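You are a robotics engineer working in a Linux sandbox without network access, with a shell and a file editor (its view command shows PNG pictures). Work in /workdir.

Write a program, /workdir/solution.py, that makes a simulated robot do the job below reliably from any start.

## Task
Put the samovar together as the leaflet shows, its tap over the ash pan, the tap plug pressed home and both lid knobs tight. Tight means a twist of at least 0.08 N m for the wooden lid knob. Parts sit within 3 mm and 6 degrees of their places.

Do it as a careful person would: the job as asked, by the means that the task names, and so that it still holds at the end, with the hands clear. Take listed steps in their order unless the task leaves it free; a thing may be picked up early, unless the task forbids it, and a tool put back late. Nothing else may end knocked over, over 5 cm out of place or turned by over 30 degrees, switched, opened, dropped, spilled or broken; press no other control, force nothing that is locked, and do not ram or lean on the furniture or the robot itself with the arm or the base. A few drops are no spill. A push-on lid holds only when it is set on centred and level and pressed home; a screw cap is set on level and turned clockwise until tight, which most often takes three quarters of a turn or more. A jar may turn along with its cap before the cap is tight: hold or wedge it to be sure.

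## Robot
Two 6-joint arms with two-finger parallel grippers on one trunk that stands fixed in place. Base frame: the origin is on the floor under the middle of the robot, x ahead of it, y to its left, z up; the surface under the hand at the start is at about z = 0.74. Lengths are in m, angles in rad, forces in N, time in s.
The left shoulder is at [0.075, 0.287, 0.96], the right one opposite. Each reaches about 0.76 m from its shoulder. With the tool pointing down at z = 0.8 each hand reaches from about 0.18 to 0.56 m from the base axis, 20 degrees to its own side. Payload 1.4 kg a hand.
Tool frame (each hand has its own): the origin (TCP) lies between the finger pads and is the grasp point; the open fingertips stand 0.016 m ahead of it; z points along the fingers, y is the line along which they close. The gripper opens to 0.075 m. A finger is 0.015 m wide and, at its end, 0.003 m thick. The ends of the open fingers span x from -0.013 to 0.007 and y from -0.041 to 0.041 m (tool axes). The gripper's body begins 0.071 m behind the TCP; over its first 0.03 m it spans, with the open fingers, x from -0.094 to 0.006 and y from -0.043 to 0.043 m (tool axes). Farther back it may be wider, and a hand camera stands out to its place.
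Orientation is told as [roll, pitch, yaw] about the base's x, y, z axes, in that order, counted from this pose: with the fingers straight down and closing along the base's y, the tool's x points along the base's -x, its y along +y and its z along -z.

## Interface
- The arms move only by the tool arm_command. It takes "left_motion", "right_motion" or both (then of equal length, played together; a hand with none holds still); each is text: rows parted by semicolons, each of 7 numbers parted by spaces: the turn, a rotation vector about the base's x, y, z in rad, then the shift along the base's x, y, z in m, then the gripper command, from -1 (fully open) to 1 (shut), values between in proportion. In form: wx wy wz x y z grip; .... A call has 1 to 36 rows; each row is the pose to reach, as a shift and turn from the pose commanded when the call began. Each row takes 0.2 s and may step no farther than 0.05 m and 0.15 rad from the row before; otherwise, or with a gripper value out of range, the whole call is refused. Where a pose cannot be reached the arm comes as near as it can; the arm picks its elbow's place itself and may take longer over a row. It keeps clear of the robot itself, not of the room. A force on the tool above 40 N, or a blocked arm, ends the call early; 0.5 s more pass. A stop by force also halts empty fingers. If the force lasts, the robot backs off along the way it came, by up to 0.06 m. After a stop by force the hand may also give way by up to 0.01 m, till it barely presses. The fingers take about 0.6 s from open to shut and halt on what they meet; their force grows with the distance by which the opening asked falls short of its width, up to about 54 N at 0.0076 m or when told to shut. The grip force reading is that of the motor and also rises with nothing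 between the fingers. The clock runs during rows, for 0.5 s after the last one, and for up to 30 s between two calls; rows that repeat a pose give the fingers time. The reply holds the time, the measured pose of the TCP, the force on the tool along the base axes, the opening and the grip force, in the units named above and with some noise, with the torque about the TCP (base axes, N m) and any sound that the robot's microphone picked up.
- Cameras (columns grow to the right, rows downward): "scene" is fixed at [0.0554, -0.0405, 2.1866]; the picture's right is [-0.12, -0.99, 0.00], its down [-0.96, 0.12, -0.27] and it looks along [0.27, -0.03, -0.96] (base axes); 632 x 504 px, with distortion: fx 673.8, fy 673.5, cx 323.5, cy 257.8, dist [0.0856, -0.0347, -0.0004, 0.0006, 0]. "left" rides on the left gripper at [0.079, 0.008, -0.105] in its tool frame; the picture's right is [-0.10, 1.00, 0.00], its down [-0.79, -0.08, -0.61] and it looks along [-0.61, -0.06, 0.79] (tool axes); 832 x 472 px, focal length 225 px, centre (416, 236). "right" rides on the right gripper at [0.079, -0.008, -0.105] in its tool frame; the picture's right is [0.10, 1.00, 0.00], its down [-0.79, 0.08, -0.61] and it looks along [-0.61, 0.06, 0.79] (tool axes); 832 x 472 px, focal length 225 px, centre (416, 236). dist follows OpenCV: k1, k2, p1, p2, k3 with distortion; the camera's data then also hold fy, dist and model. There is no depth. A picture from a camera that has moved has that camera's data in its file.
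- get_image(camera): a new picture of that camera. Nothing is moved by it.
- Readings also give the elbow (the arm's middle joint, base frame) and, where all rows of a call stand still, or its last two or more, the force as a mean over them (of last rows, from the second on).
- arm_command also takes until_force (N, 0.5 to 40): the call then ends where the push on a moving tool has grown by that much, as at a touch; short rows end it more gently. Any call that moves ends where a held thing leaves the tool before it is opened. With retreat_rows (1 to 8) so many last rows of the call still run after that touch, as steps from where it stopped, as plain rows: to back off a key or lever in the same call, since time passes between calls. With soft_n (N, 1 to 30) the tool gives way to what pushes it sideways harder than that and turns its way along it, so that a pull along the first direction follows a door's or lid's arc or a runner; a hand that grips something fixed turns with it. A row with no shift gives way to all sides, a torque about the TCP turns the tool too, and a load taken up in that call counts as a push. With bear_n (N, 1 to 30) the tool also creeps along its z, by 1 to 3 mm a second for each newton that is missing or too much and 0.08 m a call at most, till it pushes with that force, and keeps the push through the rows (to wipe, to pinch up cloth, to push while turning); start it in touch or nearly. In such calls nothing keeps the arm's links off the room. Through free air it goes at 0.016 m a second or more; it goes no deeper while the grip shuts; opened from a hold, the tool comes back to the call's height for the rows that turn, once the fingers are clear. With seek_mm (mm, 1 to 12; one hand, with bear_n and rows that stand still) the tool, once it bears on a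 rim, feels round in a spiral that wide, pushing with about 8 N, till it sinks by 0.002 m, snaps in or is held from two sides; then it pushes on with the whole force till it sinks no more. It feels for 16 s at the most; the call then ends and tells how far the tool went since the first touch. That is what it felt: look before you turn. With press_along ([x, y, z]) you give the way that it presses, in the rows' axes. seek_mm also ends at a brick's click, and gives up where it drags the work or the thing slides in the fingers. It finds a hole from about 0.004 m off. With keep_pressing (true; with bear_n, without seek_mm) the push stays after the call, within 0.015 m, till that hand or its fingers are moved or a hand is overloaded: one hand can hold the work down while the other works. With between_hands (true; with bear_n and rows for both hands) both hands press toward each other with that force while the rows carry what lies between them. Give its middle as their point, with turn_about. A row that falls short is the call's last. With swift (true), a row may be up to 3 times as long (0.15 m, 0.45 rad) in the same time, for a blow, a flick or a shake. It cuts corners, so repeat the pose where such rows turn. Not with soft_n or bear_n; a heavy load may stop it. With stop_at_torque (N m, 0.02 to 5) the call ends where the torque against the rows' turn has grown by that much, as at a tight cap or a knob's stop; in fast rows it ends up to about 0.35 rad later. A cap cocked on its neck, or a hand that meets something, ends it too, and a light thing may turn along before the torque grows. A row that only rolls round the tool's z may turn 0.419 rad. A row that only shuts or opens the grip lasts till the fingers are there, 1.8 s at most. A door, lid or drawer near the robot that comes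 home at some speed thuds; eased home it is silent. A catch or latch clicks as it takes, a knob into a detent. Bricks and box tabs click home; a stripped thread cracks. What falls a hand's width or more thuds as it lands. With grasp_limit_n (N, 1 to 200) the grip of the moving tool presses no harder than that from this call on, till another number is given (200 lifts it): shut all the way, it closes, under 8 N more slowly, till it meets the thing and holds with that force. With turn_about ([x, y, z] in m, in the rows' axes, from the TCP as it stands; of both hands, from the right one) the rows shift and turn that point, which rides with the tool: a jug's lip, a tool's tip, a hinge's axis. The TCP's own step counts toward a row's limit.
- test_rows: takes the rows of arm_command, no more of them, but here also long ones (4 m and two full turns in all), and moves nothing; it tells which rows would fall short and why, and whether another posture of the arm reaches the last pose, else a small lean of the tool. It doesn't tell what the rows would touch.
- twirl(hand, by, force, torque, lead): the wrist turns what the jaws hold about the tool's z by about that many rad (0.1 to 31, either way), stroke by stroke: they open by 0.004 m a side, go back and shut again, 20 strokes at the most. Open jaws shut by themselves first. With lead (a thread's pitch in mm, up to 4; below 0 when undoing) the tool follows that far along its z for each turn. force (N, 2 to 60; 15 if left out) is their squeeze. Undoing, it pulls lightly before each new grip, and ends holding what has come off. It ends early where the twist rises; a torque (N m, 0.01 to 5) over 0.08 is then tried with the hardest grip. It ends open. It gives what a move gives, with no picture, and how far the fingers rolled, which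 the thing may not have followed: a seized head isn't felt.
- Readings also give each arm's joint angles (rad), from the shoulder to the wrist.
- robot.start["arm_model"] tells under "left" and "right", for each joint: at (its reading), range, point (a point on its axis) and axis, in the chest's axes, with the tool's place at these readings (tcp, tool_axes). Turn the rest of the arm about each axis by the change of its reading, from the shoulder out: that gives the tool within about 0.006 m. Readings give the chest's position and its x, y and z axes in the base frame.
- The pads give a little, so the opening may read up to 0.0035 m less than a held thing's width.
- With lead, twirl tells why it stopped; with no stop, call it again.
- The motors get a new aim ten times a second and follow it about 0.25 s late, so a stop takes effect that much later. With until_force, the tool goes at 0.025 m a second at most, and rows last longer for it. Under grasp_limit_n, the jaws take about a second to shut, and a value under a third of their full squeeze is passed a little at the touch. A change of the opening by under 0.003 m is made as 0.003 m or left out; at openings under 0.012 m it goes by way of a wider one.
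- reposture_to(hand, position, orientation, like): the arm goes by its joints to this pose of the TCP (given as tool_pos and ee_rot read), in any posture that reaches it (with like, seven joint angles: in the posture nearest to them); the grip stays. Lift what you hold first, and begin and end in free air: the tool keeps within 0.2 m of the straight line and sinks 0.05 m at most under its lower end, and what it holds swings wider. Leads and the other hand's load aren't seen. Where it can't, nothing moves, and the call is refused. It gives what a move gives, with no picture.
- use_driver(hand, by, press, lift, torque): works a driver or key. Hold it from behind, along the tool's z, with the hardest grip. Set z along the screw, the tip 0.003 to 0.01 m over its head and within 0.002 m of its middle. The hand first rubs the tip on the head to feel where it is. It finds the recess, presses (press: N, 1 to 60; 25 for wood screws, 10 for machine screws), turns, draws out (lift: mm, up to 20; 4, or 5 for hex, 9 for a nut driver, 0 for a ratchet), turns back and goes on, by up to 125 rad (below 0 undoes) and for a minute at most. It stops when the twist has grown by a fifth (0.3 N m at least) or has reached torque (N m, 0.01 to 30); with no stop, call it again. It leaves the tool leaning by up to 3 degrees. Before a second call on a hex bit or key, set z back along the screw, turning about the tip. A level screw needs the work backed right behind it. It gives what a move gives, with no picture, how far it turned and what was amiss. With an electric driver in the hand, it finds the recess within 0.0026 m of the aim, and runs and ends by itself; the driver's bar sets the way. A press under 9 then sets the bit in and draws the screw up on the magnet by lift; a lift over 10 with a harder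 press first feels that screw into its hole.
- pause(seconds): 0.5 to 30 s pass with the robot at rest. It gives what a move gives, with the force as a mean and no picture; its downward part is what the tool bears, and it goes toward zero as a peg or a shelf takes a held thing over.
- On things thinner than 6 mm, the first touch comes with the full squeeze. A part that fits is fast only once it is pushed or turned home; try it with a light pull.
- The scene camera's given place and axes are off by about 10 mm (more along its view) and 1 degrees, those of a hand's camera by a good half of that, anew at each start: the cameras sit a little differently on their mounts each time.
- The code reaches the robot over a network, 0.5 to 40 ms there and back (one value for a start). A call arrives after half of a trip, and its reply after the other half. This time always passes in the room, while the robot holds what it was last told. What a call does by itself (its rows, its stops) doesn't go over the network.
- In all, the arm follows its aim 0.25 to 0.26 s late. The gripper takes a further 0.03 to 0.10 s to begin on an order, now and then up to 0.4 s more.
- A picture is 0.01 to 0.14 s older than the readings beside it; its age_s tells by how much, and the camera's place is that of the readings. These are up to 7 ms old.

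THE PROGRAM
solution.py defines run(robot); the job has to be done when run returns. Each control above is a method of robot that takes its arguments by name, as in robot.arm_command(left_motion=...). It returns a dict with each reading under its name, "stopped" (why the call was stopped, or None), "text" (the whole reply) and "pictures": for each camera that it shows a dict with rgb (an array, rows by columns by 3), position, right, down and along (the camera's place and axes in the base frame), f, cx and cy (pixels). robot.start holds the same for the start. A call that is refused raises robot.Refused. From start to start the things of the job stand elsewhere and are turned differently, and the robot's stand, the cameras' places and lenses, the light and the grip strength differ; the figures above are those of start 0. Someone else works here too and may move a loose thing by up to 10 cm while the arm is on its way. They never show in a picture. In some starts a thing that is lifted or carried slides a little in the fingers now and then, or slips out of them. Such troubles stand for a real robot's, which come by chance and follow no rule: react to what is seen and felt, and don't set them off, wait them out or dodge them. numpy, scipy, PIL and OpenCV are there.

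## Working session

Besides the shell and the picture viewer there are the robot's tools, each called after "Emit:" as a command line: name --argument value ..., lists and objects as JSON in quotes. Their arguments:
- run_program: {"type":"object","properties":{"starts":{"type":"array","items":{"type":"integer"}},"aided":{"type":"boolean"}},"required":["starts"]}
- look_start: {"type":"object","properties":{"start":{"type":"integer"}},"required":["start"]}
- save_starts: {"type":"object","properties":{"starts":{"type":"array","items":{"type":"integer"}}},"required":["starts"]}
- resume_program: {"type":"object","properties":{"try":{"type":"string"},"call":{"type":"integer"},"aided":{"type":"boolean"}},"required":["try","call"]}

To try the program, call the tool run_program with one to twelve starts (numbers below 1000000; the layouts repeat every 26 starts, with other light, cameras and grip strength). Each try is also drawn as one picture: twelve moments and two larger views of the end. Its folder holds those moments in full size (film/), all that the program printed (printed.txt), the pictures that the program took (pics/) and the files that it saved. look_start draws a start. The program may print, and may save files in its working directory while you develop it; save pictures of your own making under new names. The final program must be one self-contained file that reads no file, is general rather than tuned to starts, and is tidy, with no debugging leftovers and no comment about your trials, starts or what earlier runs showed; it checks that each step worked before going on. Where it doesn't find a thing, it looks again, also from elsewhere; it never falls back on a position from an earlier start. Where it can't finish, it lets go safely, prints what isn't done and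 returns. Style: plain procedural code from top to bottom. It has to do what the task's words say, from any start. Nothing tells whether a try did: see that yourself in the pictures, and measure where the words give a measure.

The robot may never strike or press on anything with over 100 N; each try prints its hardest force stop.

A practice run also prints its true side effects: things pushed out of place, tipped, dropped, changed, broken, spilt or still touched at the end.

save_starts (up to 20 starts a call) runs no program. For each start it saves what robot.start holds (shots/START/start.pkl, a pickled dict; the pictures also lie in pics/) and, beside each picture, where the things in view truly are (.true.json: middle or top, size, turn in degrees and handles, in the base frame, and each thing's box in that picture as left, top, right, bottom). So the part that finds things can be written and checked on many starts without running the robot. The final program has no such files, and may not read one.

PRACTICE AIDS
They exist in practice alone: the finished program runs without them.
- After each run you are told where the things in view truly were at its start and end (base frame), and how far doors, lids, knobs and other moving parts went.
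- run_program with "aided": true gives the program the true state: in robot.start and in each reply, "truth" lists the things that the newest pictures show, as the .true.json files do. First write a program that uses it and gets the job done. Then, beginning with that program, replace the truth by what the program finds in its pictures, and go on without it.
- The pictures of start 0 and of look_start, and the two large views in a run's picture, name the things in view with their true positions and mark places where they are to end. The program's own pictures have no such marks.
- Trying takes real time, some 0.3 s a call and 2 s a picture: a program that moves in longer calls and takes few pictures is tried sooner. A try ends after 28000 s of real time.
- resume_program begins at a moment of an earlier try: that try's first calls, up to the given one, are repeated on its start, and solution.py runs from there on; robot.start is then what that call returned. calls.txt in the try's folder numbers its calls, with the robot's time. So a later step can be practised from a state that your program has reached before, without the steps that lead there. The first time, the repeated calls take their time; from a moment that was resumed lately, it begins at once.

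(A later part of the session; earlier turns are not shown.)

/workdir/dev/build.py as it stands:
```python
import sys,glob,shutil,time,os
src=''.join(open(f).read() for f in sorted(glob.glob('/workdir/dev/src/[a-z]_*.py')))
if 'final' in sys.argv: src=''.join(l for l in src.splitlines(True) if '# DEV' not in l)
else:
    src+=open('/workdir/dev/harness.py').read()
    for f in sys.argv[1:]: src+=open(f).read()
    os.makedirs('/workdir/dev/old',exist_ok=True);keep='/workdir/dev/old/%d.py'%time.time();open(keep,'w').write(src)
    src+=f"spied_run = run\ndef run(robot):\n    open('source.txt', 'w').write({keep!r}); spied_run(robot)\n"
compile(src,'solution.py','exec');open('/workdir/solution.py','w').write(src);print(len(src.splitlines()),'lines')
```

```bash
cd /workdir/dev; cat src/f_motion.py src/g_survey.py
```

```text
# ---------------------------------------------------------------- driving the soft joints

STIFFNESS = np.array([80, 80, 80, 10, 10, 10])
FRICTION = np.array([.5, .5, .55, .2, .19, .19])
FRICTION_SHARE = np.array([.18, .18, .13, .05, .05, .05])
SCATTER = np.array([.0015, .002, .002, .002, .002, .002])
OPEN = 0.075


def read_pose(reply, hand):
    return pose(Rotation.from_euler("xyz", reply[hand + "_ee_rot"]).as_matrix(), reply[hand + "_tool_pos"]) @ DOWN


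def read_arm(reply, hand):
    side = SIDE[hand]
    q = (np.delete(reply[hand + "_joint angles"], 2) - [0, 0, np.pi / 2, 0, np.pi / 2, 0]) * [-side, 1, 1, 1, -side, -side]
    load = load_torque(hand, q) * S.drive[hand].lag[12] * S.drive[hand].carry
    strain = (inverse(hand, S.drive[hand].aim) - q - load / STIFFNESS) / [.005, .02, .012, .015, .015, .015]
    return SimpleNamespace(hand=hand, q=q, opening=reply[hand + "_gripper_width"],
                           strain=np.clip(strain, -1, 1), torque=own_weight(hand, q) + load)


def take_in(reply, hand):
    """Takes over the readings after a move."""
    before, S.arm[hand] = S.arm[hand], read_arm(reply, hand)
    let_drift(hand, 0.02 + norm(S.arm[hand].q - before.q) / 0.6 + norm(S.arm[hand].torque - before.torque) / 5)


def held_by(hand):
    return next((name for name, parent in S.parent.items() if parent == hand), None)


def load_torque(hand, q):
    """The torques that hold up each kilogram of what is in the hand."""
    name = held_by(hand)
    if name is None:
        return np.zeros(6)
    return 9.81 * jacobian(hand, q, apply(forward(hand, q) @ S.offset[name], SHAPES[name].middle)[0])[2]


def friction_lag(hand, torque):
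    return (FRICTION + FRICTION_SHARE * np.abs(torque)) / STIFFNESS + S.drive[hand].lag[6:12]


def send(hand, aims, **options):
    """Plays joint aims as rows."""
    drive = S.drive[hand]
    poses, last = [], inverse(hand, drive.aim)
    for aim in np.clip(aims, LOWEST, HIGHEST):
        step = inv(forward(hand, last)) @ forward(hand, aim)
        count = int(max(norm(step[:3, 3]) / 0.046, norm(rvec(step)) / 0.14)) + 1
        poses.extend(forward(hand, np.linspace(last, aim, count + 1)[1:]))
        last = aim
    for first in range(0, len(poses), 36):
        batch = np.array(poses[first:first + 36])
        rows = np.c_[rvec(batch @ inv(drive.aim)), (batch - drive.aim)[:, :3, 3], np.full(len(batch), 1 - 2 * drive.opening / OPEN)]
        text = "; ".join(" ".join(f"{value:.6f}" for value in row) for row in rows)
        reply = S.robot.arm_command(**{hand + "_motion": text}, **options)
        drive.aim = read_pose(reply, hand) if reply["stopped"] else batch[-1]
        take_in(reply, hand)
        if reply["stopped"]:
            drive.lag_doubt[:6, :6] += 0.02 ** 2 * np.eye(6)
            raise Trouble(f"the {hand} arm stopped: {reply['stopped']}")


def follow(hand, path, carry=None, push=(0, 0, 0), free=True):
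    """Takes the joints through a path of readings, one a row, each led by its friction and its load.

    carry: the share of a held part's weight to bear. push: a force to apply. Both may go row by row.
    A move through free air teaches each joint's bias and friction, and the mass in the hand.
    """
    drive, last = S.drive[hand], S.arm[hand].q
    way, run = 0.6 * S.arm[hand].strain, np.zeros(6)
    distance = norm(path[-1] - last)
    aims = []
    for q, share, force in zip(path, np.broadcast_to(drive.carry if carry is None else carry, len(path)),
                               np.broadcast_to(push, (len(path), 3))):
        moving = np.abs(q - last) > 1e-6
        run = np.where(moving & (run * (q - last) < 0), 0, run) + q - last
        way, last, drive.carry = np.where(moving, np.sign(run), way), q, share
        per_kilo = share * load_torque(hand, q)
        load = drive.lag[12] * per_kilo + force @ jacobian(hand, q, forward(hand, q)[:3, 3])[:3]
        friction = friction_lag(hand, own_weight(hand, q) + load)
        aims.append(q + drive.lag[:6] + way * friction + load / STIFFNESS)
    send(hand, aims)
    miss = last - S.arm[hand].q
    note("follow", hand, len(path), (miss * 1000).round(), way.round(1), drive.lag[12])  # DEV
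    drive.lag_doubt += np.diag([1] * 12 + [0]) * (0.0004 ** 2 + 0.002 ** 2 * min(distance, 1))
    if free:
        slid = np.abs(run) > 0.55 * friction
        H = np.c_[np.eye(6), np.diag(way), per_kilo / STIFFNESS][slid]
        gain = drive.lag_doubt @ H.T @ inv(H @ drive.lag_doubt @ H.T + np.diag(SCATTER[slid] * (1 + min(5 * distance, 1))) ** 2)
        drive.lag += gain @ miss[slid]
        drive.lag_doubt -= gain @ H @ drive.lag_doubt


def glide(corners, pace):
    """Rows along a line through these postures, at about pace rad a row, eased in and out."""
    corners = np.array(corners)
    lengths = np.r_[0, np.cumsum(np.abs(np.diff(corners, axis=0) * [1.3, 1.3, 1.3, 1, 1, .9]).max(1) + 1e-9)]
    count = int(lengths[-1] / pace) + 3
    speeds = np.minimum(np.minimum(np.arange(count) + 1, np.arange(count, 0, -1) - 0.5), 2.5)
    along = np.cumsum(speeds) / speeds.sum() * lengths[-1]
    return np.array([np.interp(along, lengths, joint) for joint in corners.T]).T


def set_grip(hand, opening, **options):
    S.drive[hand].opening = min(opening, OPEN)
    send(hand, [inverse(hand, S.drive[hand].aim)] * 2, **options)


def steer(hand, now, wanted, slack, easy=np.zeros(6)):
    """Brings a pose that rides with the tool nearer to the wanted one. False if it is near enough.

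    slack: the error to put up with along and about each axis; easy: a joint move that may be off too.
    Only the joints that are worth it move. They stick, so each takes a run-up for a short step.
    """
    arm = S.arm[hand]
    J = jacobian(hand, arm.q + joint_error(arm), now[:3, 3])
    scale = inv(np.linalg.cholesky(np.diag(np.square(slack)) + np.outer(J @ easy, J @ easy)))
    error, J = scale @ np.r_[(wanted - now)[:3, 3], rvec(wanted @ inv(now))], scale @ J
    note("steer", hand, (wanted - now)[:3, 3] * 1000, np.degrees(rvec(wanted @ inv(now))), norm(error))  # DEV
    if norm(error) < 1:
        return False
    options = []
    for used in np.array(list(product((0, 1), repeat=6)))[1:]:
        step = np.linalg.solve((J * used).T @ (J * used) + 30 * np.eye(6), (J * used).T @ error)
        step = used * (np.clip(arm.q + step, LOWEST + 0.025, HIGHEST - 0.025) - arm.q)
        options.append((norm(error - J @ step) ** 2 + 0.5 * norm(J * used * SCATTER) ** 2 + 0.02 * used.sum(), step))
    step = min(options, key=lambda option: option[0])[1]
    run_up = 0.65 * friction_lag(hand, arm.torque) + 0.002
    way = np.where(np.arange(6) == 1, 1, np.sign(step))
    start = np.where((step != 0) & (np.abs(step) < run_up), step - way * run_up, 0)
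    start = np.sign(start) * np.maximum(np.abs(start), 0.8 * run_up)
    follow(hand, [*[arm.q + start] * (2 if start.any() else 0), *glide([arm.q + start, arm.q + step], 0.02), arm.q + step])
    return True


# ---------------------------------------------------------------- keeping clear

# Balls (mm) that cover the hand and its camera in the tool's axes, and the arm's links.
HAND_BALLS = np.array([*[(x, y, -79, 16) for x in (-80, -55, -30, -6) for y in (-29, 0, 29)],
                       *[(-44, 0, z, 33) for z in (-105, -135, -165, -195)],
                       (87, 0, -115, 27), (10, 0, -118, 12), (40, 0, -118, 12)]) / 1000
LINK_BALLS = {2: np.array([(80, 0, 1224, 50), *[(x, 0, 1284, 40) for x in (130, 180, 230, 280, 325)]]) / 1000,
              3: np.array([(399, 0, 1350, 42), (350, 0, 1320, 35)]) / 1000}


def arm_balls(hand, q, opening, levels=(15.5, 9, 1, -7, -15, -25, -35, -45, -53, -62, -70)):
    """Middles and radii of balls that cover an arm in these postures."""
    chain = twist(S.x[SLOT[hand, "base"]]) @ links(hand, q + joint_error(S.arm[hand]))
    fingers = np.vstack([finger_section(side, opening, z) for side in (-1, 1) for z in levels])
    groups = [(chain[5] @ FLANGE, np.r_[np.pad(fingers, ((0, 0), (0, 1))), HAND_BALLS])]
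    groups += [(chain[k], balls) for k, balls in LINK_BALLS.items()]
    return np.concatenate([apply(T, b[:, :3]) for T, b in groups], -2), np.concatenate([b[:, 3] for _, b in groups])


def room_around(points, radii, names):
    """The least gap between each set of balls and these parts."""
    gaps = np.full(points.shape[:-1], 0.05)
    for name in names:
        near = norm(points - apply(where(name), SHAPES[name].middle), axis=-1) - radii < SHAPES[name].radius + 0.05
        gaps[near] = np.minimum(gaps[near], gap_to(name, points[near]) - np.broadcast_to(radii, near.shape)[near])
    return gaps.min(-1)


def clearance(hand, q, opening, close=()):
    """The least gap round an arm and its load in each posture. The things in close may come 5 mm nearer."""
    points, radii = arm_balls(hand, q, opening)
    for name in S.parent:
        if rides_on(name, hand):
            load = apply(tool_at(S.arm[hand], q) @ inv(where(hand)) @ where(name), SHAPES[name].points)
            points, radii = np.concatenate([points, load], -2), np.r_[radii, np.zeros(load.shape[-2])]
    other = S.arm[OTHER[hand]]
    other_points, other_radii = arm_balls(other.hand, other.q, other.opening, (10, -25, -60))
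    squares = (points ** 2).sum(-1)[..., None] + (other_points ** 2).sum(1) - 2 * points @ other_points.T
    standing_parts = [name for name in S.parent if not rides_on(name, hand)]
    return np.min([
        (points[..., 2] - radii).min(-1) - TABLE + 0.005 * ("table" in close),
        (np.maximum(points[..., 0] - 0.135, points[..., 2] - 0.885) - radii).min(-1),  # the robot's own shelf
        (np.sqrt(np.abs(squares)) - radii[:, None] - other_radii).min((-1, -2)) - 0.03,
        room_around(points, radii, [name for name in standing_parts if name not in close]),
        room_around(points, radii, [name for name in standing_parts if name in close]) + 0.005], 0)


def route(hand, goal):
    """Postures that lead to the goal clear of everything, with the hand's slant kept."""
    start, opening = S.arm[hand].q, max(S.arm[hand].opening, S.drive[hand].opening)
    end_gaps = clearance(hand, np.array([start, goal]), opening)
    dice = np.random.default_rng(0)
    share = np.sort(np.clip(dice.uniform(-0.7, 0.6, (1500, 2)) * [1, -1] + [0, 1], 0, 1))
    detours = np.array([[0, -1, 0, 1, 0, 0], [0, 0, -1, 1, 0, 0], [1, 0, 0, 0, 0, 0], [0, 0, 0, -0.2 if held_by(hand) else -1, 0, 0]])
    sizes = dice.uniform([0, -0.7, -0.4, 0], [1, 0.6, 0.4, 0.6], (1500, 2, 4)) * dice.uniform(0.15, 1, (1500, 1, 1))
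    vias = np.clip(start + share[..., None] * (goal - start) + sizes @ detours, LOWEST + 0.04, HIGHEST - 0.04)
    routes = [np.array([start, goal])] + [np.array([start, *via, goal]) for via in vias]
    routes.sort(key=lambda corners: norm(np.diff(corners[:, :4], axis=0), axis=1).sum())
    for wanted in 0.028, 0.012:
        for corners in routes:
            q = glide(corners, 0.05)
            need = np.minimum(wanted, (end_gaps - 0.003 + 0.08 * norm((q[:, None] - [start, goal])[..., :3], axis=2)).min(1))
            if all((clearance(hand, q[k], opening) >= need[k]).all() for k in (slice(1, None, 5), slice(None))):
                return corners
    raise Trouble(f"the {hand} arm has no free way")


def travel(hand, goal):
    if np.abs(goal - S.arm[hand].q).max() > 0.03:
        follow(hand, glide(route(hand, goal), 0.085 if held_by(hand) else 0.12))


def tool_pose(hand, bearing, reach, z, heading, slant):
    """A tool pose seen from the arm's own base; angles count outward."""
    side = SIDE[hand]
    return (shift(.06, .3 * side) @ spin(side * bearing) @ shift(reach, 0, z)
            @ spin(side * heading) @ spin(-slant, (0, 1, 0)) @ DOWN)


def park(hand):
    travel(hand, inverse(hand, tool_pose(hand, 0.95, 0.25, 0.99, 0, 0.15)))


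# ---------------------------------------------------------------- looking round

SURVEY = [(-.7, .27, 1.0, .7, 0), (-.6, .42, 1.0, .3, .3), (-.15, .47, 1.0, -.3, .55), (.2, .42, 1.0, -.1, .4),
          (.3, .33, 1.0, -1.3, .2), (.2, .25, 1.04, -.2, .3)]
LANDMARKS = ["lid", "grate", "block", "teapot", "firebox", "cap"]


def picture(hand):
    return make_view(hand, S.robot.get_image(camera=hand)["pictures"][hand]["rgb"])


def sweep(hand):
    """Pictures of the table from all over one arm's side."""
    park(OTHER[hand])
    S.drive[hand].opening = OPEN
    views = []
    for stop in SURVEY:
        travel(hand, inverse(hand, tool_pose(hand, *stop)))
        views.append(picture(hand))
        track(views[-1])
        for name in LANDMARKS:
            if name not in S.parent and find(views[-1:], name, 0.45):
                doubt(name, standing(0.03, 0))
                track(views[-1], [name])
    return views


def survey():
    """Calibrates both arms on the plainest parts, then finds all parts."""
    first = min(SIDE, key=lambda hand: abs(where(hand)[1, 3]))
    views = sweep(first) + sweep(OTHER[first])
    S.parent.clear()
    for name in SHAPES:
        if name != "plug":
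            find(views, name)
    if "block" in S.parent:
        T = upright(where("block")) @ shift(z=0.004)
        fits = examine(views, "block", upright(where("block")), standing(0.003, 0.001))[2]
        declare("block", "table", T @ shift(z=-0.004), standing(0.004, 0.001))
        turn = best_turn("plug", [(view, U @ shift(z=0.004)) for view, U in fits])
        declare("plug", "block", shift(z=0.004) @ spin(turn), [.0004, .0004, .0003, .015, .015, .2])
    S.views = views  # DEV


def vantage(hand, target, size, distance, elevation, avoid=()):
    """A free posture from which a hand's camera sees a ball of this size, across the lines of sight in avoid."""
    stops = np.random.default_rng(1).uniform([-1.4, .19, .79, -2, 0], [0.9, .58, 1.15, 2, 1.1], (8000, 5))
    q = inverse(hand, tool_pose(hand, *stops.T))
    cameras = tool_at(S.arm[hand], q) @ S.mount[hand]
    corners = project(apply(inv(cameras), target + max(size, 0.03) * np.array(list(product((-1, 1), repeat=3)))))
    framed = (sample(clear_of_hands(hand, S.arm[hand].opening), corners) == 255).all(1)
    sight = cameras[:, :3, 3] - target
    level = unit(sight * [1, 1, 0])
    cost = np.abs(norm(sight, axis=1) - distance) / 0.07 + ((np.arcsin(unit(sight)[:, 2]) - elevation) / 0.25) ** 2
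    for eye in avoid:
        cost += 3 * (unit(sight) @ unit(eye - target)) ** 2
    other = S.arm[OTHER[hand]]
    balls, radii = arm_balls(other.hand, other.q, other.opening)
    usable = np.flatnonzero(framed & (leeway(q) > 0.1) & (q[:, 2] > -0.9))
    for i in usable[np.argsort(cost[usable])]:
        front = target + size * unit(level[i] + unit(sight[i]))
        bodies = [(SHAPES[name], inv(cameras[i]) @ where(name)) for name in S.parent]
        line = np.linspace(front, cameras[i, :3, 3], 20)[1:, None]
        if (clearance(hand, q[i:i + 1], OPEN)[0] > 0.03 and (norm(line - balls, axis=2) - radii).min() > 0.01
                and cast(bodies, apply(inv(cameras[i]), front[None]))[0][0] > 1):
            note("vantage", hand, norm(sight[i]), np.degrees(np.arcsin(unit(sight)[i, 2])), cost[i])  # DEV
            return q[i]
    raise Trouble(f"the {hand} camera has no view")


def look(*hands):
    """Takes a picture with each hand. Tells of each part in sight if one of them shows it in its place."""
    seen = {}
    for hand in hands:
        S.view[hand] = picture(hand)
        for name, there in track(S.view[hand]).items():
            seen[name] = there or seen.get(name, False)
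    return seen


def look_round(target, size, count):
    """Pictures of a place from several sides."""
    views, eyes = [], []
    for k in range(count):
        hand = "left" if target[1] > (0.25 if k % 2 else -0.25) else "right"
        park(OTHER[hand])
        travel(hand, vantage(hand, target, size, 0.3, 0.8, eyes))
        look(hand)
        views.append(S.view[hand])
        eyes.append(camera_frame(S.arm[hand])[0][:3, 3])
    return views
```

```bash
cd /workdir/dev; cat src/h_plan.py src/i_handle.py src/z_run.py; cat harness.py
```

```text
# ---------------------------------------------------------------- choosing grasps and places

def grasps(width, low, slants, headings=range(0, 360, 15), y=0):
    """Ways to hold a part (mm, degrees): across this width, with the fingertips down to the height low."""
    ways = []
    for heading, slant in np.radians(list(product(headings, slants))):
        point = np.array([0, y, low + 6 * (np.cos(slant) + np.sin(slant))]) / 1000
        T = shift(*point) @ spin(heading) @ spin(-slant, (0, 1, 0)) @ DOWN @ shift(-0.001, 0, -0.010)
        ways.append(SimpleNamespace(T=T, point=point, width=width / 1000, low=low / 1000, slant=slant,
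                                    heading=heading, flat=len(headings) == 2))
    return ways


def part(parent, seat, depth, mass, ways, mouth=0):
    """A step: what a part goes on, where (mm), how deep it goes in, its mass and the height of its opening."""
    return SimpleNamespace(parent=parent, seat=shift(*np.array(seat) / 1000), depth=depth / 1000, mass=mass,
                           ways=ways, mouth=mouth / 1000)


STEPS = {
    "firebox": part("table", (0, 0, 0), 0, 0.6, grasps(68.4, 45.5, (0, 12, 24, 34, 43, 50, 56))),
    "pan": part("firebox", (0, -22.8, 15), 98, 0.08,
                grasps(17, 6, (0, 15, 27, 35, 43), (90, 270), -54) + grasps(61.4, 4, (0, 15, 30, 42), (90, 270), 2)),
    "grate": part("firebox", (0, 0, 44), 12, 0.06, grasps(11.6, 8, (0, 12, 24, 34, 43, 48))),
    "boiler": part("firebox", (0, 0, 44), 12, 0.5, grasps(44, 146, (0, 12, 24, 34, 44, 54, 62, 70))),
    "plug": part("boiler", (0, -93.8, 46), 21, 0.02, grasps(5.5, 31, (0, 10, 20, 30, 40, 48), (0, 180))),
    "lid": part("boiler", (0, 0, 127), 37, 0.15, grasps(53.8, 11.5, (0, 12, 24, 34, 42, 48)), 8),
    "knob 1": part("lid", (-56, 0, 10.5), 6, 0.01, grasps(23.8, 7, (0, 12, 24, 34, 43, 48))),
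    "knob 2": part("lid", (56, 0, 10.5), 6, 0.01, grasps(23.8, 7, (0, 12, 24, 34, 43, 48))),
    "crown": part("boiler", (0, 0, 150), 22, 0.05, grasps(60, 22, (0, 12, 24, 34, 43, 48))),
    "teapot": part("crown", (0, 0, 28), 10, 0.15, grasps(53.6, 67, (10, 20, 28, 35, 42, 50))),
    "strainer": part("teapot", (0, 0, 45), 32, 0.02, grasps(55.2, 27, (10, 20, 28, 35, 42, 48))),
    "cap": part("teapot", (0, 0, 71.5), 6.5, 0.03, grasps(13.3, 17, (10, 20, 28, 35, 42, 48)))}
RISE = 0.035


def seat_of(name):
    if name == "firebox":
        return S.site
    parent = STEPS[name].parent
    return (where(parent) if parent in S.done else seat_of(parent)) @ STEPS[name].seat


def way_out(name, distance):
    """The shift, in a part's own axes, that draws it out of its seat."""
    return shift(y=-distance) if name == "pan" else shift(z=distance)


def awkwardness(q):
    cost = (0.8 * q[..., 4] ** 2 + 0.08 * q[..., 5] ** 2 + 2 * np.exp(-leeway(q) / 0.1)
            + 6 * np.minimum(q[..., 2] + 0.5, 0) ** 2)
    return np.where((leeway(q) > 0.06) & (q[..., 2] > -1.08), cost, np.inf)


def reach_costs(hand, name, T, away=shift(z=RISE)):
    """The cost of each grasp of a part that is at T and goes on by away."""
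    ways = STEPS[name].ways
    tools = np.array([T, T @ away])[..., None, :, :] @ np.array([way.T for way in ways])
    return awkwardness(joints_for(hand, tools)).max(0) + [0.7 * way.slant for way in ways]


def grasp_costs(hand, name, T, seated=False):
    """The same, with a dear price on grasps that come close to other things."""
    step = STEPS[name]
    away = way_out(name, step.depth + 0.015) if seated else shift(z=RISE)
    costs = reach_costs(hand, name, T, away)
    if seated and name in ("plug", "knob 1", "knob 2"):
        costs[[way.slant > 0 for way in step.ways]] = np.inf
    if seated and name == "pan":
        costs[[way.heading > np.pi for way in step.ways]] = np.inf
    before = S.parent[name], S.offset[name]
    S.parent[name], S.offset[name] = "table", T
    for width in {way.width for way in step.ways}:
        some = [i for i, way in enumerate(step.ways) if way.width == width and costs[i] < np.inf]
        for U in (T, T @ away) if some else ():
            q = joints_for(hand, U @ np.array([step.ways[i].T for i in some]))
            gap = clearance(hand, q, min(width + (0.002 if seated else 0.022), OPEN), [name, "table", "block", *[step.parent] * seated])
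            costs[some] += np.where(gap > 0.0045, np.exp(-gap / 0.006), np.inf)
    S.parent[name], S.offset[name] = before
    return costs


def alike(name):
    """The turns that leave a part looking the same."""
    return np.arange(0, 2 * np.pi - 0.01, SHAPES[name].period or np.pi / 12)


def turned_costs(name, costs):
    """The costs of each grasp when the part is turned by each of these turns."""
    count = len(alike(name))
    return np.array([np.roll(costs, -k * costs.shape[-1] // count, -1) for k in range(count)])


def best_grasp(name, here, there):
    """Cost, hand, grasp and added turn of the best way to take a part from one place to another."""
    total = np.array([here[hand] + turned_costs(name, there[hand]) for hand in SIDE])
    hand, turn, way = np.unravel_index(total.argmin(), total.shape)
    return total.min(), list(SIDE)[hand], STEPS[name].ways[way], spin(alike(name)[turn])


def both_costs(name, T, seated=False):
    return {hand: grasp_costs(hand, name, T, seated) for hand in SIDE}


def site_gap(site, points, with_pan):
    """How far points are from the room that the samovar takes, and the run of its pan."""
    p = apply(inv(site), points)[..., :2]
    run = norm(np.maximum(np.abs(p - [0, -0.11]) - [0.04, 0.11], 0), axis=-1)
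    return np.minimum(norm(p, axis=-1) - 0.095, run if with_pan else np.inf).min(-1)


def free_spots(name):
    """Poses on the table where a part can be put down, and a cost for being hemmed in there."""
    x, y = np.mgrid[0.27:0.52:0.04, -0.42:0.5:0.04].reshape(2, -1, 1)
    spots = (shift(x, y, TABLE) @ spin(np.arange(0, SHAPES[name].period or 0.1, np.pi / 6))).reshape(-1, 4, 4)
    points = apply(spots, SHAPES[name].points * [1, 1, 0] + [0, 0, 0.002])
    gap = room_around(points, np.zeros(1), [other for other in S.parent if not rides_on(other, name)])
    if name != "firebox":
        gap = np.minimum(gap, site_gap(S.site, points, "pan" not in S.done) - 0.02)
    return spots[gap > 0.018], np.exp(-gap[gap > 0.018] / 0.02)


def plan(name, aside):
    """Hand, grasp and place for a part's next move, and whether that is its seat or a spot on the way."""
    here = both_costs(name, upright(where(name)))
    there = S.seat_costs[name] if aside else both_costs(name, seat_of(name), name != "firebox")
    cost, hand, way, turn = best_grasp(name, here, there)
    least, best = np.inf if aside else cost - 2, (hand, way, seat_of(name) @ turn, True)
    if least > 2 and name != "plug":
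        spots, costs = free_spots(name)
        reach = {hand: turned_costs(name, reach_costs(hand, name, spots)).min(0) for hand in SIDE}
        bounds = costs + sum(np.min([(reach[hand] + end[hand]).min(1) for hand in SIDE], 0) for end in (here, there))
        for i in np.argsort(bounds)[:40]:
            if bounds[i] + 0.8 < least:
                between = both_costs(name, spots[i])
                cost, hand, way, turn = best_grasp(name, here, between)
                cost += costs[i] + best_grasp(name, between, there)[0]
                if cost < least:
                    least, best = cost, (hand, way, spots[i] @ turn, False)
    note("plan", name, least, best[0], np.degrees(best[1].slant), best[3], best[2][:2, 3] * 100, np.degrees(joints_for(best[0], where(name) @ best[1].T)).round(), np.degrees(joints_for(best[0], best[2] @ best[1].T)).round())  # DEV
    if least == np.inf:
        raise Trouble(f"no hand can bring the {name} to its place")
    return best


def loose_parts():
    return [name for name in STEPS if S.parent.get(name) == "table" and name != "firebox"]


def on_site(site):
    return [name for name in [*loose_parts(), "block"]
            if name in S.parent and site_gap(site, apply(where(name), SHAPES[name].points), True) < 0.012]


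def rehearse(site):
    """Goes through the job in thought. Gives its cost at this site and the parts that would be in the way."""
    cost, blocking = 0, on_site(site)
    before = dict(S.parent), dict(S.offset)
    S.site = site
    for name in STEPS:
        if name not in ["firebox", *blocking] and norm((where(name) - site)[:2, 3]) < 0.24:
            blocking += [name] * int(min(c.min() for c in both_costs(name, upright(where(name))).values()) > 1.5)
        S.parent[name], S.offset[name] = "table", seat_of(name)
        S.seat_costs[name] = both_costs(name, where(name), name != "firebox")
        cost += min(99, *[c.min() for c in S.seat_costs[name].values()])
    S.parent, S.offset = before
    return cost + sum(50 if name in ("block", "plug") else 0.7 for name in blocking), blocking


def choose_site():
    """Picks the place, within easy reach of both hands, where the samovar is to stand. Gives what is in the way."""
    sites = [shift(x, y, TABLE) @ spin(np.radians(turn))
             for x, y, turn in product(np.arange(.30, .39, .02), np.arange(-.02, .13, .02), (165, 180, 195, 210))]
    sites = [site for site in sites if (site @ shift(y=-0.19))[0, 3] > 0.255]
    straight = [way.slant == 0 for way in STEPS["knob 1"].ways]
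    guesses = []
    for S.site in sites:
        guesses.append(sum(50 if name == "block" else 0.7 for name in on_site(S.site))
                       + 4 * reach_costs("right", "cap", seat_of("cap")).min()
                       + 2 * min(reach_costs(hand, "knob 1", seat_of("knob 1"))[straight].min() for hand in SIDE))
    cost, blocking = rehearse(min((sites[i] for i in np.argsort(guesses)[:10]), key=lambda site: rehearse(site)[0]))
    note("site", S.site[:2, 3] * 100, np.degrees(yaw_of(S.site)), cost, blocking)  # DEV
    return blocking


# ---------------------------------------------------------------- picking up and putting down

def line_to(hand, T, pace=0.04):
    """Rows that take the tool straight to a pose nearby."""
    now = where(hand)
    shares = np.linspace(0, 1, 6)[1:, None]
    poses = pose(rot(shares * rvec(T @ inv(now))) @ now[:3, :3], now[:3, 3] + shares * (T - now)[:3, 3])
    return glide([S.arm[hand].q, *np.clip(joints_for(hand, poses), LOWEST + 0.02, HIGHEST - 0.02)], pace)


def centre_in_jaws(hand, name, way):
    """Tells the filter that the shut jaws have centred and squared a part."""
    T = inv(where(hand)) @ where(name)
    across, heading = T[1, :3], np.cross(way.T[:3, 1], [0, 0, 1])
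    H = np.array([[*across, *np.cross(way.point, across)], [0, 0, 0, *np.cross([0, 0, 1], across)], [0, 0, 0, *np.cross(heading, across)]])
    miss = -np.array([apply(T, way.point[None])[0, 1], across[2], across @ heading])
    link = adjoint(inv(where(name))) @ (frame(name)[1] - frame(hand)[1])
    spread = link @ S.P @ link.T + 1e-10 * np.eye(6)
    gain = spread @ H.T @ inv(H @ spread @ H.T + np.diag([0.0004, 0.012, 0.012 if way.flat else 1]) ** 2)
    absorb(link, spread, SimpleNamespace(move=gain @ miss, spread=spread - gain @ H @ spread))


def loosen(name, point, spread):
    """Adds doubt about a part's shift, and its turn about a point of its own."""
    lever = adjoint(shift(*point))
    S.P[SLOT[name], SLOT[name]] += lever @ np.diag(np.square(spread)) @ lever.T


def pick(hand, name, way):
    drive, form = S.drive[hand], SHAPES[name]
    over = form.height - way.low
    planned = upright(where(name))
    park(OTHER[hand])
    drive.opening = min(way.width + 0.022, OPEN)
    travel(hand, joints_for(hand, shift(z=max(over + 0.02, RISE)) @ planned @ way.T))
    doubt(name, [0.002, 0.002, 0, 0, 0, 0.04 if form.period else 0])
    if not look(hand).get(name) or norm((where(name) - planned)[:3, 3]) > 0.015:
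        raise Trouble(f"the {name} is not where it was")
    for height, slack in (over + 0.006, min(0.003, (drive.opening - way.width) / 5)), (0, 0.0015):
        follow(hand, line_to(hand, shift(z=height) @ upright(where(name)) @ way.T), free=height > 0)
        look(hand)
        for _ in range(3):
            if not steer(hand, where(hand) @ shift(z=0.01), shift(z=height) @ upright(where(name)) @ way.T @ shift(z=0.01),
                         [slack, slack, 0.003 if height else 0.0015, 0.02, 0.02, 0.05]):
                break
    set_grip(hand, 0)
    note("grip", name, S.arm[hand].opening * 1000, way.width * 1000, DEV.last[hand + "_grasp_force"])  # DEV
    if not -0.005 < S.arm[hand].opening - way.width < 0.003:
        raise Trouble(f"the fingers missed the {name}")
    doubt(name, [0.001, 0.001, 0.0003, 0.012, 0.012, 0.03 if form.period else 0])
    centre_in_jaws(hand, name, way)
    look(hand)
    hand_over(name, hand)
    drive.lag[12], drive.lag_doubt[12], drive.lag_doubt[:, 12] = STEPS[name].mass, 0, 0
    drive.lag_doubt[12, 12] = (0.3 * STEPS[name].mass) ** 2
    follow(hand, line_to(hand, shift(z=RISE) @ where(hand), 0.025), carry=1)
    check_hold(hand, name, way)


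def check_hold(hand, name, way):
    loosen(name, way.point, [0.0005, 0.0005, 0.0005, 0.015, 0.015, 0.01 if SHAPES[name].period else 0])
    seen = look(hand)
    note("hold", name, seen.get(name), S.arm[hand].opening * 1000, (way.T @ S.offset[name])[:3, 3] * 1000, np.degrees(rvec(way.T @ S.offset[name])), "tilt", np.degrees(tilt_of(where(name))), "z", (where(name)[2, 3] - TABLE) * 1000, "mass", S.drive[hand].lag[12])  # DEV
    if S.arm[hand].opening < way.width - 0.005:
        raise Trouble(f"the {name} slipped out")


def rest(hand):
    """Stops carrying and pushing, so that the hand stays put when it lets go."""
    follow(hand, [S.arm[hand].q] * 2, carry=0, free=False)


def let_go(hand, name, parent, width, away):
    rest(hand)
    hand_over(name, parent)
    set_grip(hand, S.arm[hand].opening + width)
    doubt(name, [0.001, 0.001, 0.001, 0.02, 0.02, 0.02 if SHAPES[name].period else 0])
    follow(hand, line_to(hand, away @ where(hand)))


def put_down(hand, name, way, spot):
    travel(hand, joints_for(hand, shift(z=RISE) @ spot @ inv(S.offset[name])))
    check_hold(hand, name, way)
    follow(hand, line_to(hand, shift(z=0.008) @ spot @ inv(S.offset[name])))
    steer(hand, where(name), shift(z=0.008) @ spot, [0.005, 0.005, 0.004, 0.03, 0.03, 0.06])
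    path = line_to(hand, shift(z=TABLE - 0.003 - where(name)[2, 3]) @ where(hand), 0.012)
    follow(hand, path, carry=np.linspace(1, 0.7, len(path)), free=False)
    note("down", name, (where(name)[2, 3] - TABLE) * 1000, np.degrees(tilt_of(where(name))))  # DEV
    let_go(hand, name, "table", 0.02, shift(z=max(SHAPES[name].height - way.low + 0.02, RISE)))
    T = where(name)
    declare(name, "table", shift(*T[:2, 3], TABLE) @ spin(yaw_of(T)), standing(0.003, 0.05 if SHAPES[name].period else 0.001))
    if not look(hand).get(name):
        raise Trouble(f"the {name} does not stand where it was put")


def nearest_seat(name):
    """A part's seat, turned as near to the part as its symmetry allows."""
    seat = seat_of(name)
    turn = yaw_of(inv(seat) @ where(name))
    return seat @ spin(turn - wrap(turn, SHAPES[name].period or 1e-6))


def line_up(hand, name, slack):
    """Holds a part just before its seat, such that the shoulder alone takes it in. Gives that joint move for 1 mm."""
    step, mouth = STEPS[name], shift(z=STEPS[name].mouth)
    for _ in range(6):
        q = joints_for(hand, nearest_seat(name) @ shift(z=step.depth) @ inv(S.offset[name]))
        sink = -0.001 * np.eye(6)[1] / jacobian(hand, q, where(name)[:3, 3])[2, 1]
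        wanted = tool_at(S.arm[hand], q - 5 * sink) @ S.offset[name]
        if not steer(hand, where(name) @ mouth, wanted @ mouth, [slack, slack, slack, 0.02, 0.02, 0.03], 2 * sink):
            break
        look(hand, OTHER[hand])
    versus(name, step.parent)  # DEV
    return sink


def lower_in(hand, name, slack=0.0007):
    step = STEPS[name]
    for _ in range(4):
        sink = line_up(hand, name, slack)
        height = (inv(seat_of(name)) @ where(name))[2, 3] - step.depth
        follow(hand, glide([S.arm[hand].q, S.arm[hand].q + (1000 * height + 4) * sink], 0.012), free=False)
        note("entered", (inv(seat_of(name)) @ where(name))[:3, 3] * 1000)  # DEV
        path = line_to(hand, nearest_seat(name) @ shift(z=-0.002) @ inv(S.offset[name]), 0.015)
        follow(hand, [*path, path[-1], path[-1]], free=False, carry=[1] * len(path) + [0.5, 0], push=[(0, 0, 0)] * len(path) + [(0, 0, -3)] * 2)
        look(hand, OTHER[hand])
        versus(name, step.parent)  # DEV
        if (inv(seat_of(name)) @ where(name))[2, 3] < 0.6 * step.depth:
            return
        follow(hand, line_to(hand, nearest_seat(name) @ shift(z=step.depth + 0.008) @ inv(S.offset[name]), 0.02), carry=1)
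        loosen(name, S.way.point, [0.001, 0.001, 0.001, 0.03, 0.03, 0])
        look(hand, OTHER[hand])
    raise Trouble(f"the {name} does not go in")


def slide_in(hand, name):
    nose = shift(y=0.06, z=0.01)
    for _ in range(4):
        for _ in range(6):
            if not steer(hand, where(name) @ nose, seat_of(name) @ shift(y=-0.103, z=0.002) @ nose, [0.001, 0.002, 0.0008, 0.015, 0.015, 0.02]):
                break
            look(hand, OTHER[hand])
        versus(name, "firebox")  # DEV
        for y in -0.085, -0.04, -0.005:
            follow(hand, line_to(hand, seat_of(name) @ shift(y=y, z=0.0015) @ inv(S.offset[name]), 0.02), free=False)
            look(hand, OTHER[hand])
            versus(name, "firebox")  # DEV
            if (inv(seat_of(name)) @ where(name))[1, 3] < -0.094:
                break
        else:
            follow(hand, line_to(hand, seat_of(name) @ shift(y=0.003, z=0.001) @ inv(S.offset[name]), 0.01), free=False, push=1.5 * seat_of(name)[:3, 1])
            look(hand, OTHER[hand])
            versus(name, "firebox")  # DEV
            return
        follow(hand, line_to(hand, seat_of(name) @ shift(y=-0.108, z=0.002) @ inv(S.offset[name]), 0.02))
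        look(hand, OTHER[hand])
    raise Trouble("the pan does not go in")


MOUTHS = {"pan": ((0, -0.037, 0.01), 0.035)}


def assemble(hand, name, way, seat):
    step = STEPS[name]
    S.way = way
    travel(hand, joints_for(hand, seat @ way_out(name, step.depth + 0.02) @ shift(z=0.01 * (name == "pan")) @ inv(S.offset[name])))
    check_hold(hand, name, way)
    point, size = MOUTHS.get(name, ((0, 0, step.depth + step.mouth), max(0.016, min(way.width / 2, 0.03)) if name != "boiler" else 0.045))
    travel(OTHER[hand], vantage(OTHER[hand], apply(seat, np.array([point]))[0], size, 0.19, 0.35, [camera_frame(S.arm[hand])[0][:3, 3]]))
    look(OTHER[hand])
    follow(hand, line_to(hand, nearest_seat(name) @ way_out(name, step.depth + 0.008) @ shift(z=0.002 * (name == "pan")) @ inv(S.offset[name]), 0.025))
    look(hand, OTHER[hand])
    if name == "pan":
        slide_in(hand, name)
    else:
        lower_in(hand, name)
    let_go(hand, name, step.parent, 0.008 if name == "plug" else 0.016, shift(z=SHAPES[name].height - way.low + 0.015))
    look(hand, OTHER[hand])
    versus(name, step.parent)  # DEV


def move_once(name, aside=False):
    """Takes a part to its place, or to a spot from which it gets there. True in the first case."""
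    hand, way, place, final = plan(name, aside)
    pick(hand, name, way)
    if final and name != "firebox":
        assemble(hand, name, way, place)
    else:
        put_down(hand, name, way, place)
    return final


def begin(robot):
    S.robot = robot
    S.x, S.P = np.zeros(6 * len(KEYS)), np.zeros((6 * len(KEYS), 6 * len(KEYS)))
    S.parent, S.offset, S.mount, S.gain, S.drive, S.arm, S.view = {}, {}, {}, {}, {}, {}, {}
    S.done, S.seat_costs = [], {}
    for hand in SIDE:
        for kind, spread in ARM_DOUBT.items():
            doubt((hand, kind), spread)
        S.drive[hand] = SimpleNamespace(aim=read_pose(robot.start, hand), opening=OPEN, carry=0.0,
                                        lag=np.zeros(13), lag_doubt=0.003 ** 2 * np.eye(13))
        S.arm[hand] = read_arm(robot.start, hand)
    for hand in SIDE:
        make_view(hand, robot.start["pictures"][hand]["rgb"])


def run(robot):
    begin(robot)
    survey()
    compare()  # DEV
    for name in choose_site():
        move_once(name, aside=True)
    for name in STEPS:
        while not move_once(name):
            pass
        S.done.append(name)
    for hand in SIDE:
        park(hand)


# ======== development harness
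import pickle, os, time, sys, glob, traceback
np.set_printoptions(precision=1, suppress=True, linewidth=200, formatter={'float': lambda x: '%.1f' % x})
cv2.setNumThreads(1)
DEV = SimpleNamespace(out=None, n=0, t=0, truth={}, log=[], cpu=time.process_time())
TRUE_NAMES = {'samovar firebox': 'firebox', 'ash pan': 'pan', 'fire grate': 'grate', 'brass boiler': 'boiler', 'boiler lid': 'lid', 'teapot crown': 'crown', 'enamel teapot': 'teapot', 'tea strainer': 'strainer', 'enamel teapot lid': 'cap', 'tap plug': 'plug', 'wooden lid knob': 'knob', 'key block': 'block'}
def note(*a):
    DEV.out.write('%d %.0f ' % (DEV.n, DEV.t) + ' '.join('%.2f' % x if isinstance(x, (float, np.floating)) else str(x) for x in a) + '\n'); DEV.out.flush()
def true_pose(t):
    n = TRUE_NAMES[t['name']]
    return shift(*t['centre'][:2], t['foot_top_z'][0]) @ spin(np.radians(t['yaw'])) @ shift(*{'boiler': [0, .026, 0], 'teapot': [.0007, 0, 0]}.get(n, [0, 0, 0]))
def keep_truth(r):
    new = {}
    for t in r.get('truth') or []:
        if t['name'] in TRUE_NAMES: new.setdefault(TRUE_NAMES[t['name']], []).append(t)
    if len(new.get('knob', [])) == 1 and 'knob' in DEV.truth:
        far = max(DEV.truth['knob'], key=lambda t: norm(np.subtract(t['centre'], new['knob'][0]['centre'])))
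        if norm(np.subtract(far['centre'], new['knob'][0]['centre'])) > .02: new['knob'].append(far)
    DEV.truth.update(new); DEV.fresh = new
def true_of(name):
    return min(DEV.truth[name.split()[0]], key=lambda t: norm((true_pose(t) - where(name))[:3, 3]))
def compare():
    E = {n: np.r_[(where(n) - true_pose(true_of(n)))[:2, 3] * 1000, np.degrees(wrap(yaw_of(where(n)) - yaw_of(true_pose(true_of(n))), SHAPES[n].period or 1e-9))] for n in S.parent if n.split()[0] in DEV.truth}
    A = np.array([[[1, 0, -where(n)[1, 3]], [0, 1, where(n)[0, 3]]] for n in E]); b = np.array([e[:2] for e in E.values()]); w = np.ones(len(E))
    for _ in range(20):
        x = np.linalg.lstsq((A * w[:, None, None]).reshape(-1, 3), (b * w[:, None]).ravel(), rcond=None)[0]; r = norm(b - A @ x, axis=1); w = 1 / np.sqrt(1 + r * r / 4)
    s = 'gauge %s median %.1f ' % (x, np.median(r)) + ' '.join('%s(%.0fmm %.0fdeg)' % (n, d, E[n][2]) for n, d in zip(E, r) if d > 4 or abs(E[n][2]) > 5) + ' missing %s' % [n for n in SHAPES if n not in S.parent]
    note('compare', s); print(s)
def versus(name, parent):
    if name.split()[0] in DEV.truth and parent in DEV.truth:
        a, b = inv(true_pose(true_of(parent))) @ true_pose(true_of(name)), inv(where(parent)) @ where(name)
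        if not SHAPES[parent].period: a = spin(yaw_of(true_pose(true_of(parent))) - yaw_of(where(parent))) @ a
        note('versus', name, 'true', a[:3, 3] * 1000, 'yaw %.0f tilt %.0f' % (np.degrees(yaw_of(a)), true_of(name)['tilt']), 'mine', b[:3, 3] * 1000, np.degrees(rvec(b)))
class Spy:
    def __init__(s, robot):
        s.r = robot; s.start = robot.start; s.Refused = robot.Refused; keep_truth(robot.start)
        s.f = open('log.pkl', 'wb'); pickle.dump(dict(robot.start), s.f)
    def __getattr__(s, k):
        def call(**kw):
            DEV.n += 1
            try: r = getattr(s.r, k)(**kw)
            except s.Refused as e:
                note('REFUSED', k, e); pickle.dump((k, kw, str(e)), s.f); raise
            DEV.t = r.get('time', DEV.t); DEV.last = r
            if k == 'get_image': keep_truth(r)
            elif r['stopped'] or k != 'arm_command' or any('sound' in x or 'hear' in x for x in r): note('REPLY', k, r['stopped'], [l for l in r['text'].split('\n') if not l.startswith(('left_', 'right_', 'chest', 'time'))])
            pickle.dump((k, kw, {**r, 'pictures': {c: {**p, 'rgb': cv2.imencode('.png', p['rgb'], [cv2.IMWRITE_PNG_COMPRESSION, 1])[1]} for c, p in r['pictures'].items()}}), s.f); s.f.flush()
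            return r
        return call
plain_run = run
def run(robot):
    DEV.out = open('notes.txt', 'w')
    try: plain_run(Spy(robot))
    except Exception: print(traceback.format_exc()[-900:]); note(traceback.format_exc())
    print('calls', DEV.n, 'time', DEV.t, 'cpu %.0f' % (time.process_time() - DEV.cpu))
```

```bash
cd /workdir/dev; . env.sh; python build.py; cat rp.py; cat ed.py; cat env.sh
```

```text
1527 lines
"""replay: exec(open('rp.py').read()); replay(run, stop=call number, cur=True for the current sources)"""
import glob,pickle,io,sys
class Halt(BaseException): pass
def load(run=None):
    exec(open(open(run+'/source.txt').read()).read() if run else ''.join(open(f).read() for f in sorted(glob.glob('/workdir/dev/src/[a-z]_*.py')))+open('/workdir/dev/harness.py').read(),globals())
def rdir(run): return sorted(glob.glob('/workdir/runs/'+run.replace('_','_start')))[-1]
def entries(run):
    f=open(rdir(run)+'/log.pkl','rb')
    while True:
        try: yield pickle.load(f)
        except EOFError: return
class Fake:
    class Refused(Exception): pass
    def __init__(s,run,stop): s.it=entries(run);s.start=next(s.it);s.stop=stop;keep_truth(s.start)
    def __getattr__(s,k):
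        def call(**kw):
            if DEV.n>=s.stop: raise Halt
            DEV.n+=1;k0,kw0,r=next(s.it,(None,)*3)
            if k0!=k or kw0.get('camera')!=kw.get('camera') or set(kw0)!=set(kw): print('diverged at',DEV.n,k0,k);raise Halt
            if isinstance(r,str): raise s.Refused(r)
            for p in r['pictures'].values(): p['rgb']=cv2.imdecode(p['rgb'],1);DEV.rgb=p['rgb'];DEV.cam=kw.get('camera')
            DEV.t=r.get('time',DEV.t);DEV.last=r
            if k=='get_image': keep_truth(r)
            return r
        return call
def replay(run,stop=1e9,cur=False,hook=None):
    load(None if cur else rdir(run));DEV.out=open('/tmp/notes.txt','w')
    if hook: hook()
    try: plain_run(Fake(run,stop))
    except Halt: pass
def drawn(view,name=None,half=None,size=480,lines=True,label=''):
    rgb=(255*(np.clip(view.fine,0,255)/255)**.7).astype('u1');W=inv(camera_frame(view.arm)[0])
    if name:
        p=apply(W@where(name),SHAPES[name].middle)[0];c=project(p);half=half or FOCAL*SHAPES[name].radius/norm(p)*1.7+15;s=size/2/half;dim=(size,size)
    else: c=CENTRE;s=1;dim=(832,472)
    o=(np.array(dim)-1)/2;im=cv2.warpAffine(rgb,np.c_[np.eye(2)*s,o-s*c],dim,flags=cv2.INTER_CUBIC)
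    for n in S.parent if lines else ():
        T=W@where(n)
        for u in (edge_pixels(outline(view,SHAPES[n],T,neighbours(view,n,T))[0],T)[0]-c)*s+o: cv2.circle(im,tuple(np.round(u).astype(int).tolist()),int(s>2.5),(255,0,0) if n==name or not name else (0,255,255),-1)
    im=im[::-1,::-1].copy();cv2.putText(im,str(label),(4,18),0,.6,(255,255,0),2);return im
from common import mosaic,plot
import glob
def sub(a,b,n=1):
    hits=[f for f in sorted(glob.glob('/workdir/dev/src/*.py'))+['/workdir/dev/harness.py'] if a in open(f).read()]
    tot=sum(open(f).read().count(a) for f in hits);assert tot==n or (n==0 and tot),(tot,a)
    for f in hits: s=open(f).read();open(f,'w').write(s.replace(a,b))
def redef(name,text):
    import re
    for f in sorted(glob.glob('/workdir/dev/src/*.py')):
        s=open(f).read();m=re.search(r'^def %s\(.*?(?=^\S|\Z)'%name,s,re.S|re.M)
        if m: open(f,'w').write(s[:m.start()]+(text.strip('\n')+'\n\n\n' if text.strip() else '')+s[m.end():]);return
    raise KeyError(name)
export OMP_NUM_THREADS=1 OPENBLAS_NUM_THREADS=1
```

Emit:
run_program --starts '[0,3]' --aided true

```text
start 0: the program ran to its end; ended at 120 s after 69 calls; force stops 0; side effects: none; picture: runs/010_start0/film.png
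truly, at the start (base frame, m): samovar firebox middle [0.51, -0.035, 0.768], turned -98.0 degrees; ash pan middle [0.306, -0.049, 0.752], turned -87.0 degrees; fire grate middle [0.363, 0.367, 0.75], turned -149.0 degrees; brass boiler middle [0.623, 0.202, 0.826], turned -94.0 degrees; boiler lid middle [0.538, -0.219, 0.751], turned 94.0 degrees; teapot crown middle [0.321, -0.151, 0.759], turned -98.0 degrees; enamel teapot middle [0.459, -0.499, 0.778], turned -99.0 degrees; tea strainer middle [0.274, -0.442, 0.756], turned 140.0 degrees; enamel teapot lid middle [0.407, -0.291, 0.754], turned -91.0 degrees; tap plug middle [0.392, 0.201, 0.769], turned -119.0 degrees; wooden lid knob middle [0.29, 0.215, 0.751], turned 28.0 degrees; wooden lid knob middle [0.307, 0.093, 0.751], turned 18.0 degrees; key block middle [0.392, 0.201, 0.748], turned -119.0 degrees
truly, at the end (base frame, m): samovar firebox middle [0.569, -0.045, 0.768], turned -100.0 degrees; ash pan middle [0.473, 0.3, 0.752], turned -90.0 degrees; fire grate middle [0.363, 0.367, 0.75], turned -149.0 degrees; brass boiler middle [0.623, 0.202, 0.826], turned -94.0 degrees; boiler lid middle [0.538, -0.219, 0.751], turned 94.0 degrees; teapot crown middle [0.321, -0.151, 0.759], turned -98.0 degrees; enamel teapot middle [0.459, -0.499, 0.778], turned -99.0 degrees; tea strainer middle [0.274, -0.442, 0.756], turned 140.0 degrees; enamel teapot lid middle [0.407, -0.291, 0.754], turned -91.0 degrees; tap plug middle [0.392, 0.201, 0.769], turned -119.0 degrees; wooden lid knob middle [0.29, 0.215, 0.751], turned 28.0 degrees; wooden lid knob middle [0.354, -0.379, 0.751], turned -103.0 degrees; key block middle [0.392, 0.201, 0.748], turned -119.0 degrees; samovar leaflet middle [0.78, -0.301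, 0.873], turned -89.0 degrees
gauge [-4.6 3.7 -2.3] median 1.9 teapot(7mm -0deg) cap(6mm -0deg) missing []
Traceback (most recent call last):
  File "solution.py", line 1522, in run
    try: plain_run(Spy(robot))
         ~~~~~~~~~^^^^^^^^^^^^
  File "solution.py", line 1463, in run
    while not move_once(name):
              ~~~~~~~~~^^^^^^
  File "solution.py", line 1433, in move_once
    pick(hand, name, way)
    ~~~~^^^^^^^^^^^^^^^^^
  File "solution.py", line 1286, in pick
    raise Trouble(f"the {name} is not where it was")
<run_path>.Trouble: the firebox is not where it was

calls 69 time 119.7 cpu 22

start 3: the program ran to its end; ended at 169 s after 101 calls; force stops 0; side effects: sam ash is still touched; picture: runs/010_start3/film.png
truly, at the start (base frame, m): samovar firebox middle [0.518, 0.07, 0.768], turned 13.0 degrees; ash pan middle [0.3, 0.165, 0.752], turned 140.0 degrees; fire grate middle [0.541, 0.557, 0.75], turned 77.0 degrees; brass boiler middle [0.503, 0.281, 0.826], turned -100.0 degrees; boiler lid middle [0.581, -0.164, 0.751], turned 179.0 degrees; teapot crown middle [0.372, -0.011, 0.759], turned 65.0 degrees; enamel teapot middle [0.497, -0.358, 0.778], turned 46.0 degrees; tea strainer middle [0.381, -0.211, 0.756], turned 111.0 degrees; enamel teapot lid middle [0.278, -0.018, 0.754], turned 96.0 degrees; tap plug middle [0.492, 0.432, 0.769], turned -80.0 degrees; wooden lid knob middle [0.398, 0.525, 0.751], turned 59.0 degrees; wooden lid knob middle [0.327, 0.288, 0.751], turned 150.0 degrees; key block middle [0.492, 0.432, 0.748], turned -80.0 degrees
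truly, at the end (base frame, m): samovar firebox middle [0.324, 0.124, 0.768], turned -164.0 degrees; ash pan middle [0.287, 0.258, 0.775], turned -165.0 degrees; fire grate middle [0.541, 0.557, 0.75], turned 77.0 degrees; brass boiler middle [0.503, 0.281, 0.826], turned -100.0 degrees; boiler lid middle [0.581, -0.164, 0.751], turned 179.0 degrees; teapot crown middle [0.372, -0.011, 0.759], turned 65.0 degrees; enamel teapot middle [0.497, -0.358, 0.778], turned 46.0 degrees; tea strainer middle [0.381, -0.211, 0.756], turned 111.0 degrees; enamel teapot lid middle [0.278, -0.018, 0.754], turned 96.0 degrees; tap plug middle [0.492, 0.432, 0.769], turned -80.0 degrees; wooden lid knob middle [0.398, 0.525, 0.751], turned 59.0 degrees; wooden lid knob middle [0.396, 0.385, 0.751], turned -179.0 degrees; key block middle [0.492, 0.432, 0.748], turned -80.0 degrees
gauge [-7.4 0.4 -6.2] median 2.0 teapot(4mm -1deg) missing []
Traceback (most recent call last):
  File "solution.py", line 1522, in run
    try: plain_run(Spy(robot))
         ~~~~~~~~~^^^^^^^^^^^^
  File "solution.py", line 1463, in run
    while not move_once(name):
              ~~~~~~~~~^^^^^^
  File "solution.py", line 1435, in move_once
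    assemble(hand, name, way, place)
    ~~~~~~~~^^^^^^^^^^^^^^^^^^^^^^^^
  File "solution.py", line 1417, in assemble
    travel(OTHER[hand], vantage(OTHER[hand], apply(seat, np.array([point]))[0], size, 0.19, 0.35, [camera_frame(S.arm[hand])[0][:3, 3]]))
                        ~~~~~~~^^^^^^^^^^^^^^^^^^^^^^^^^^^^^^^^^^^^^^^^^^^^^^^^^^^^^^^^^^^^^^^^^^^^^^^^^^^^^^^^^^^^^^^^^^^^^^^^^^^^^^^^^
  File "solution.py", line 1038, in vantage
    raise Trouble(f"the {hand} camera has no view")
<run_path>.Trouble: the right camera has no view

calls 101 time 169.4 cpu 29
```

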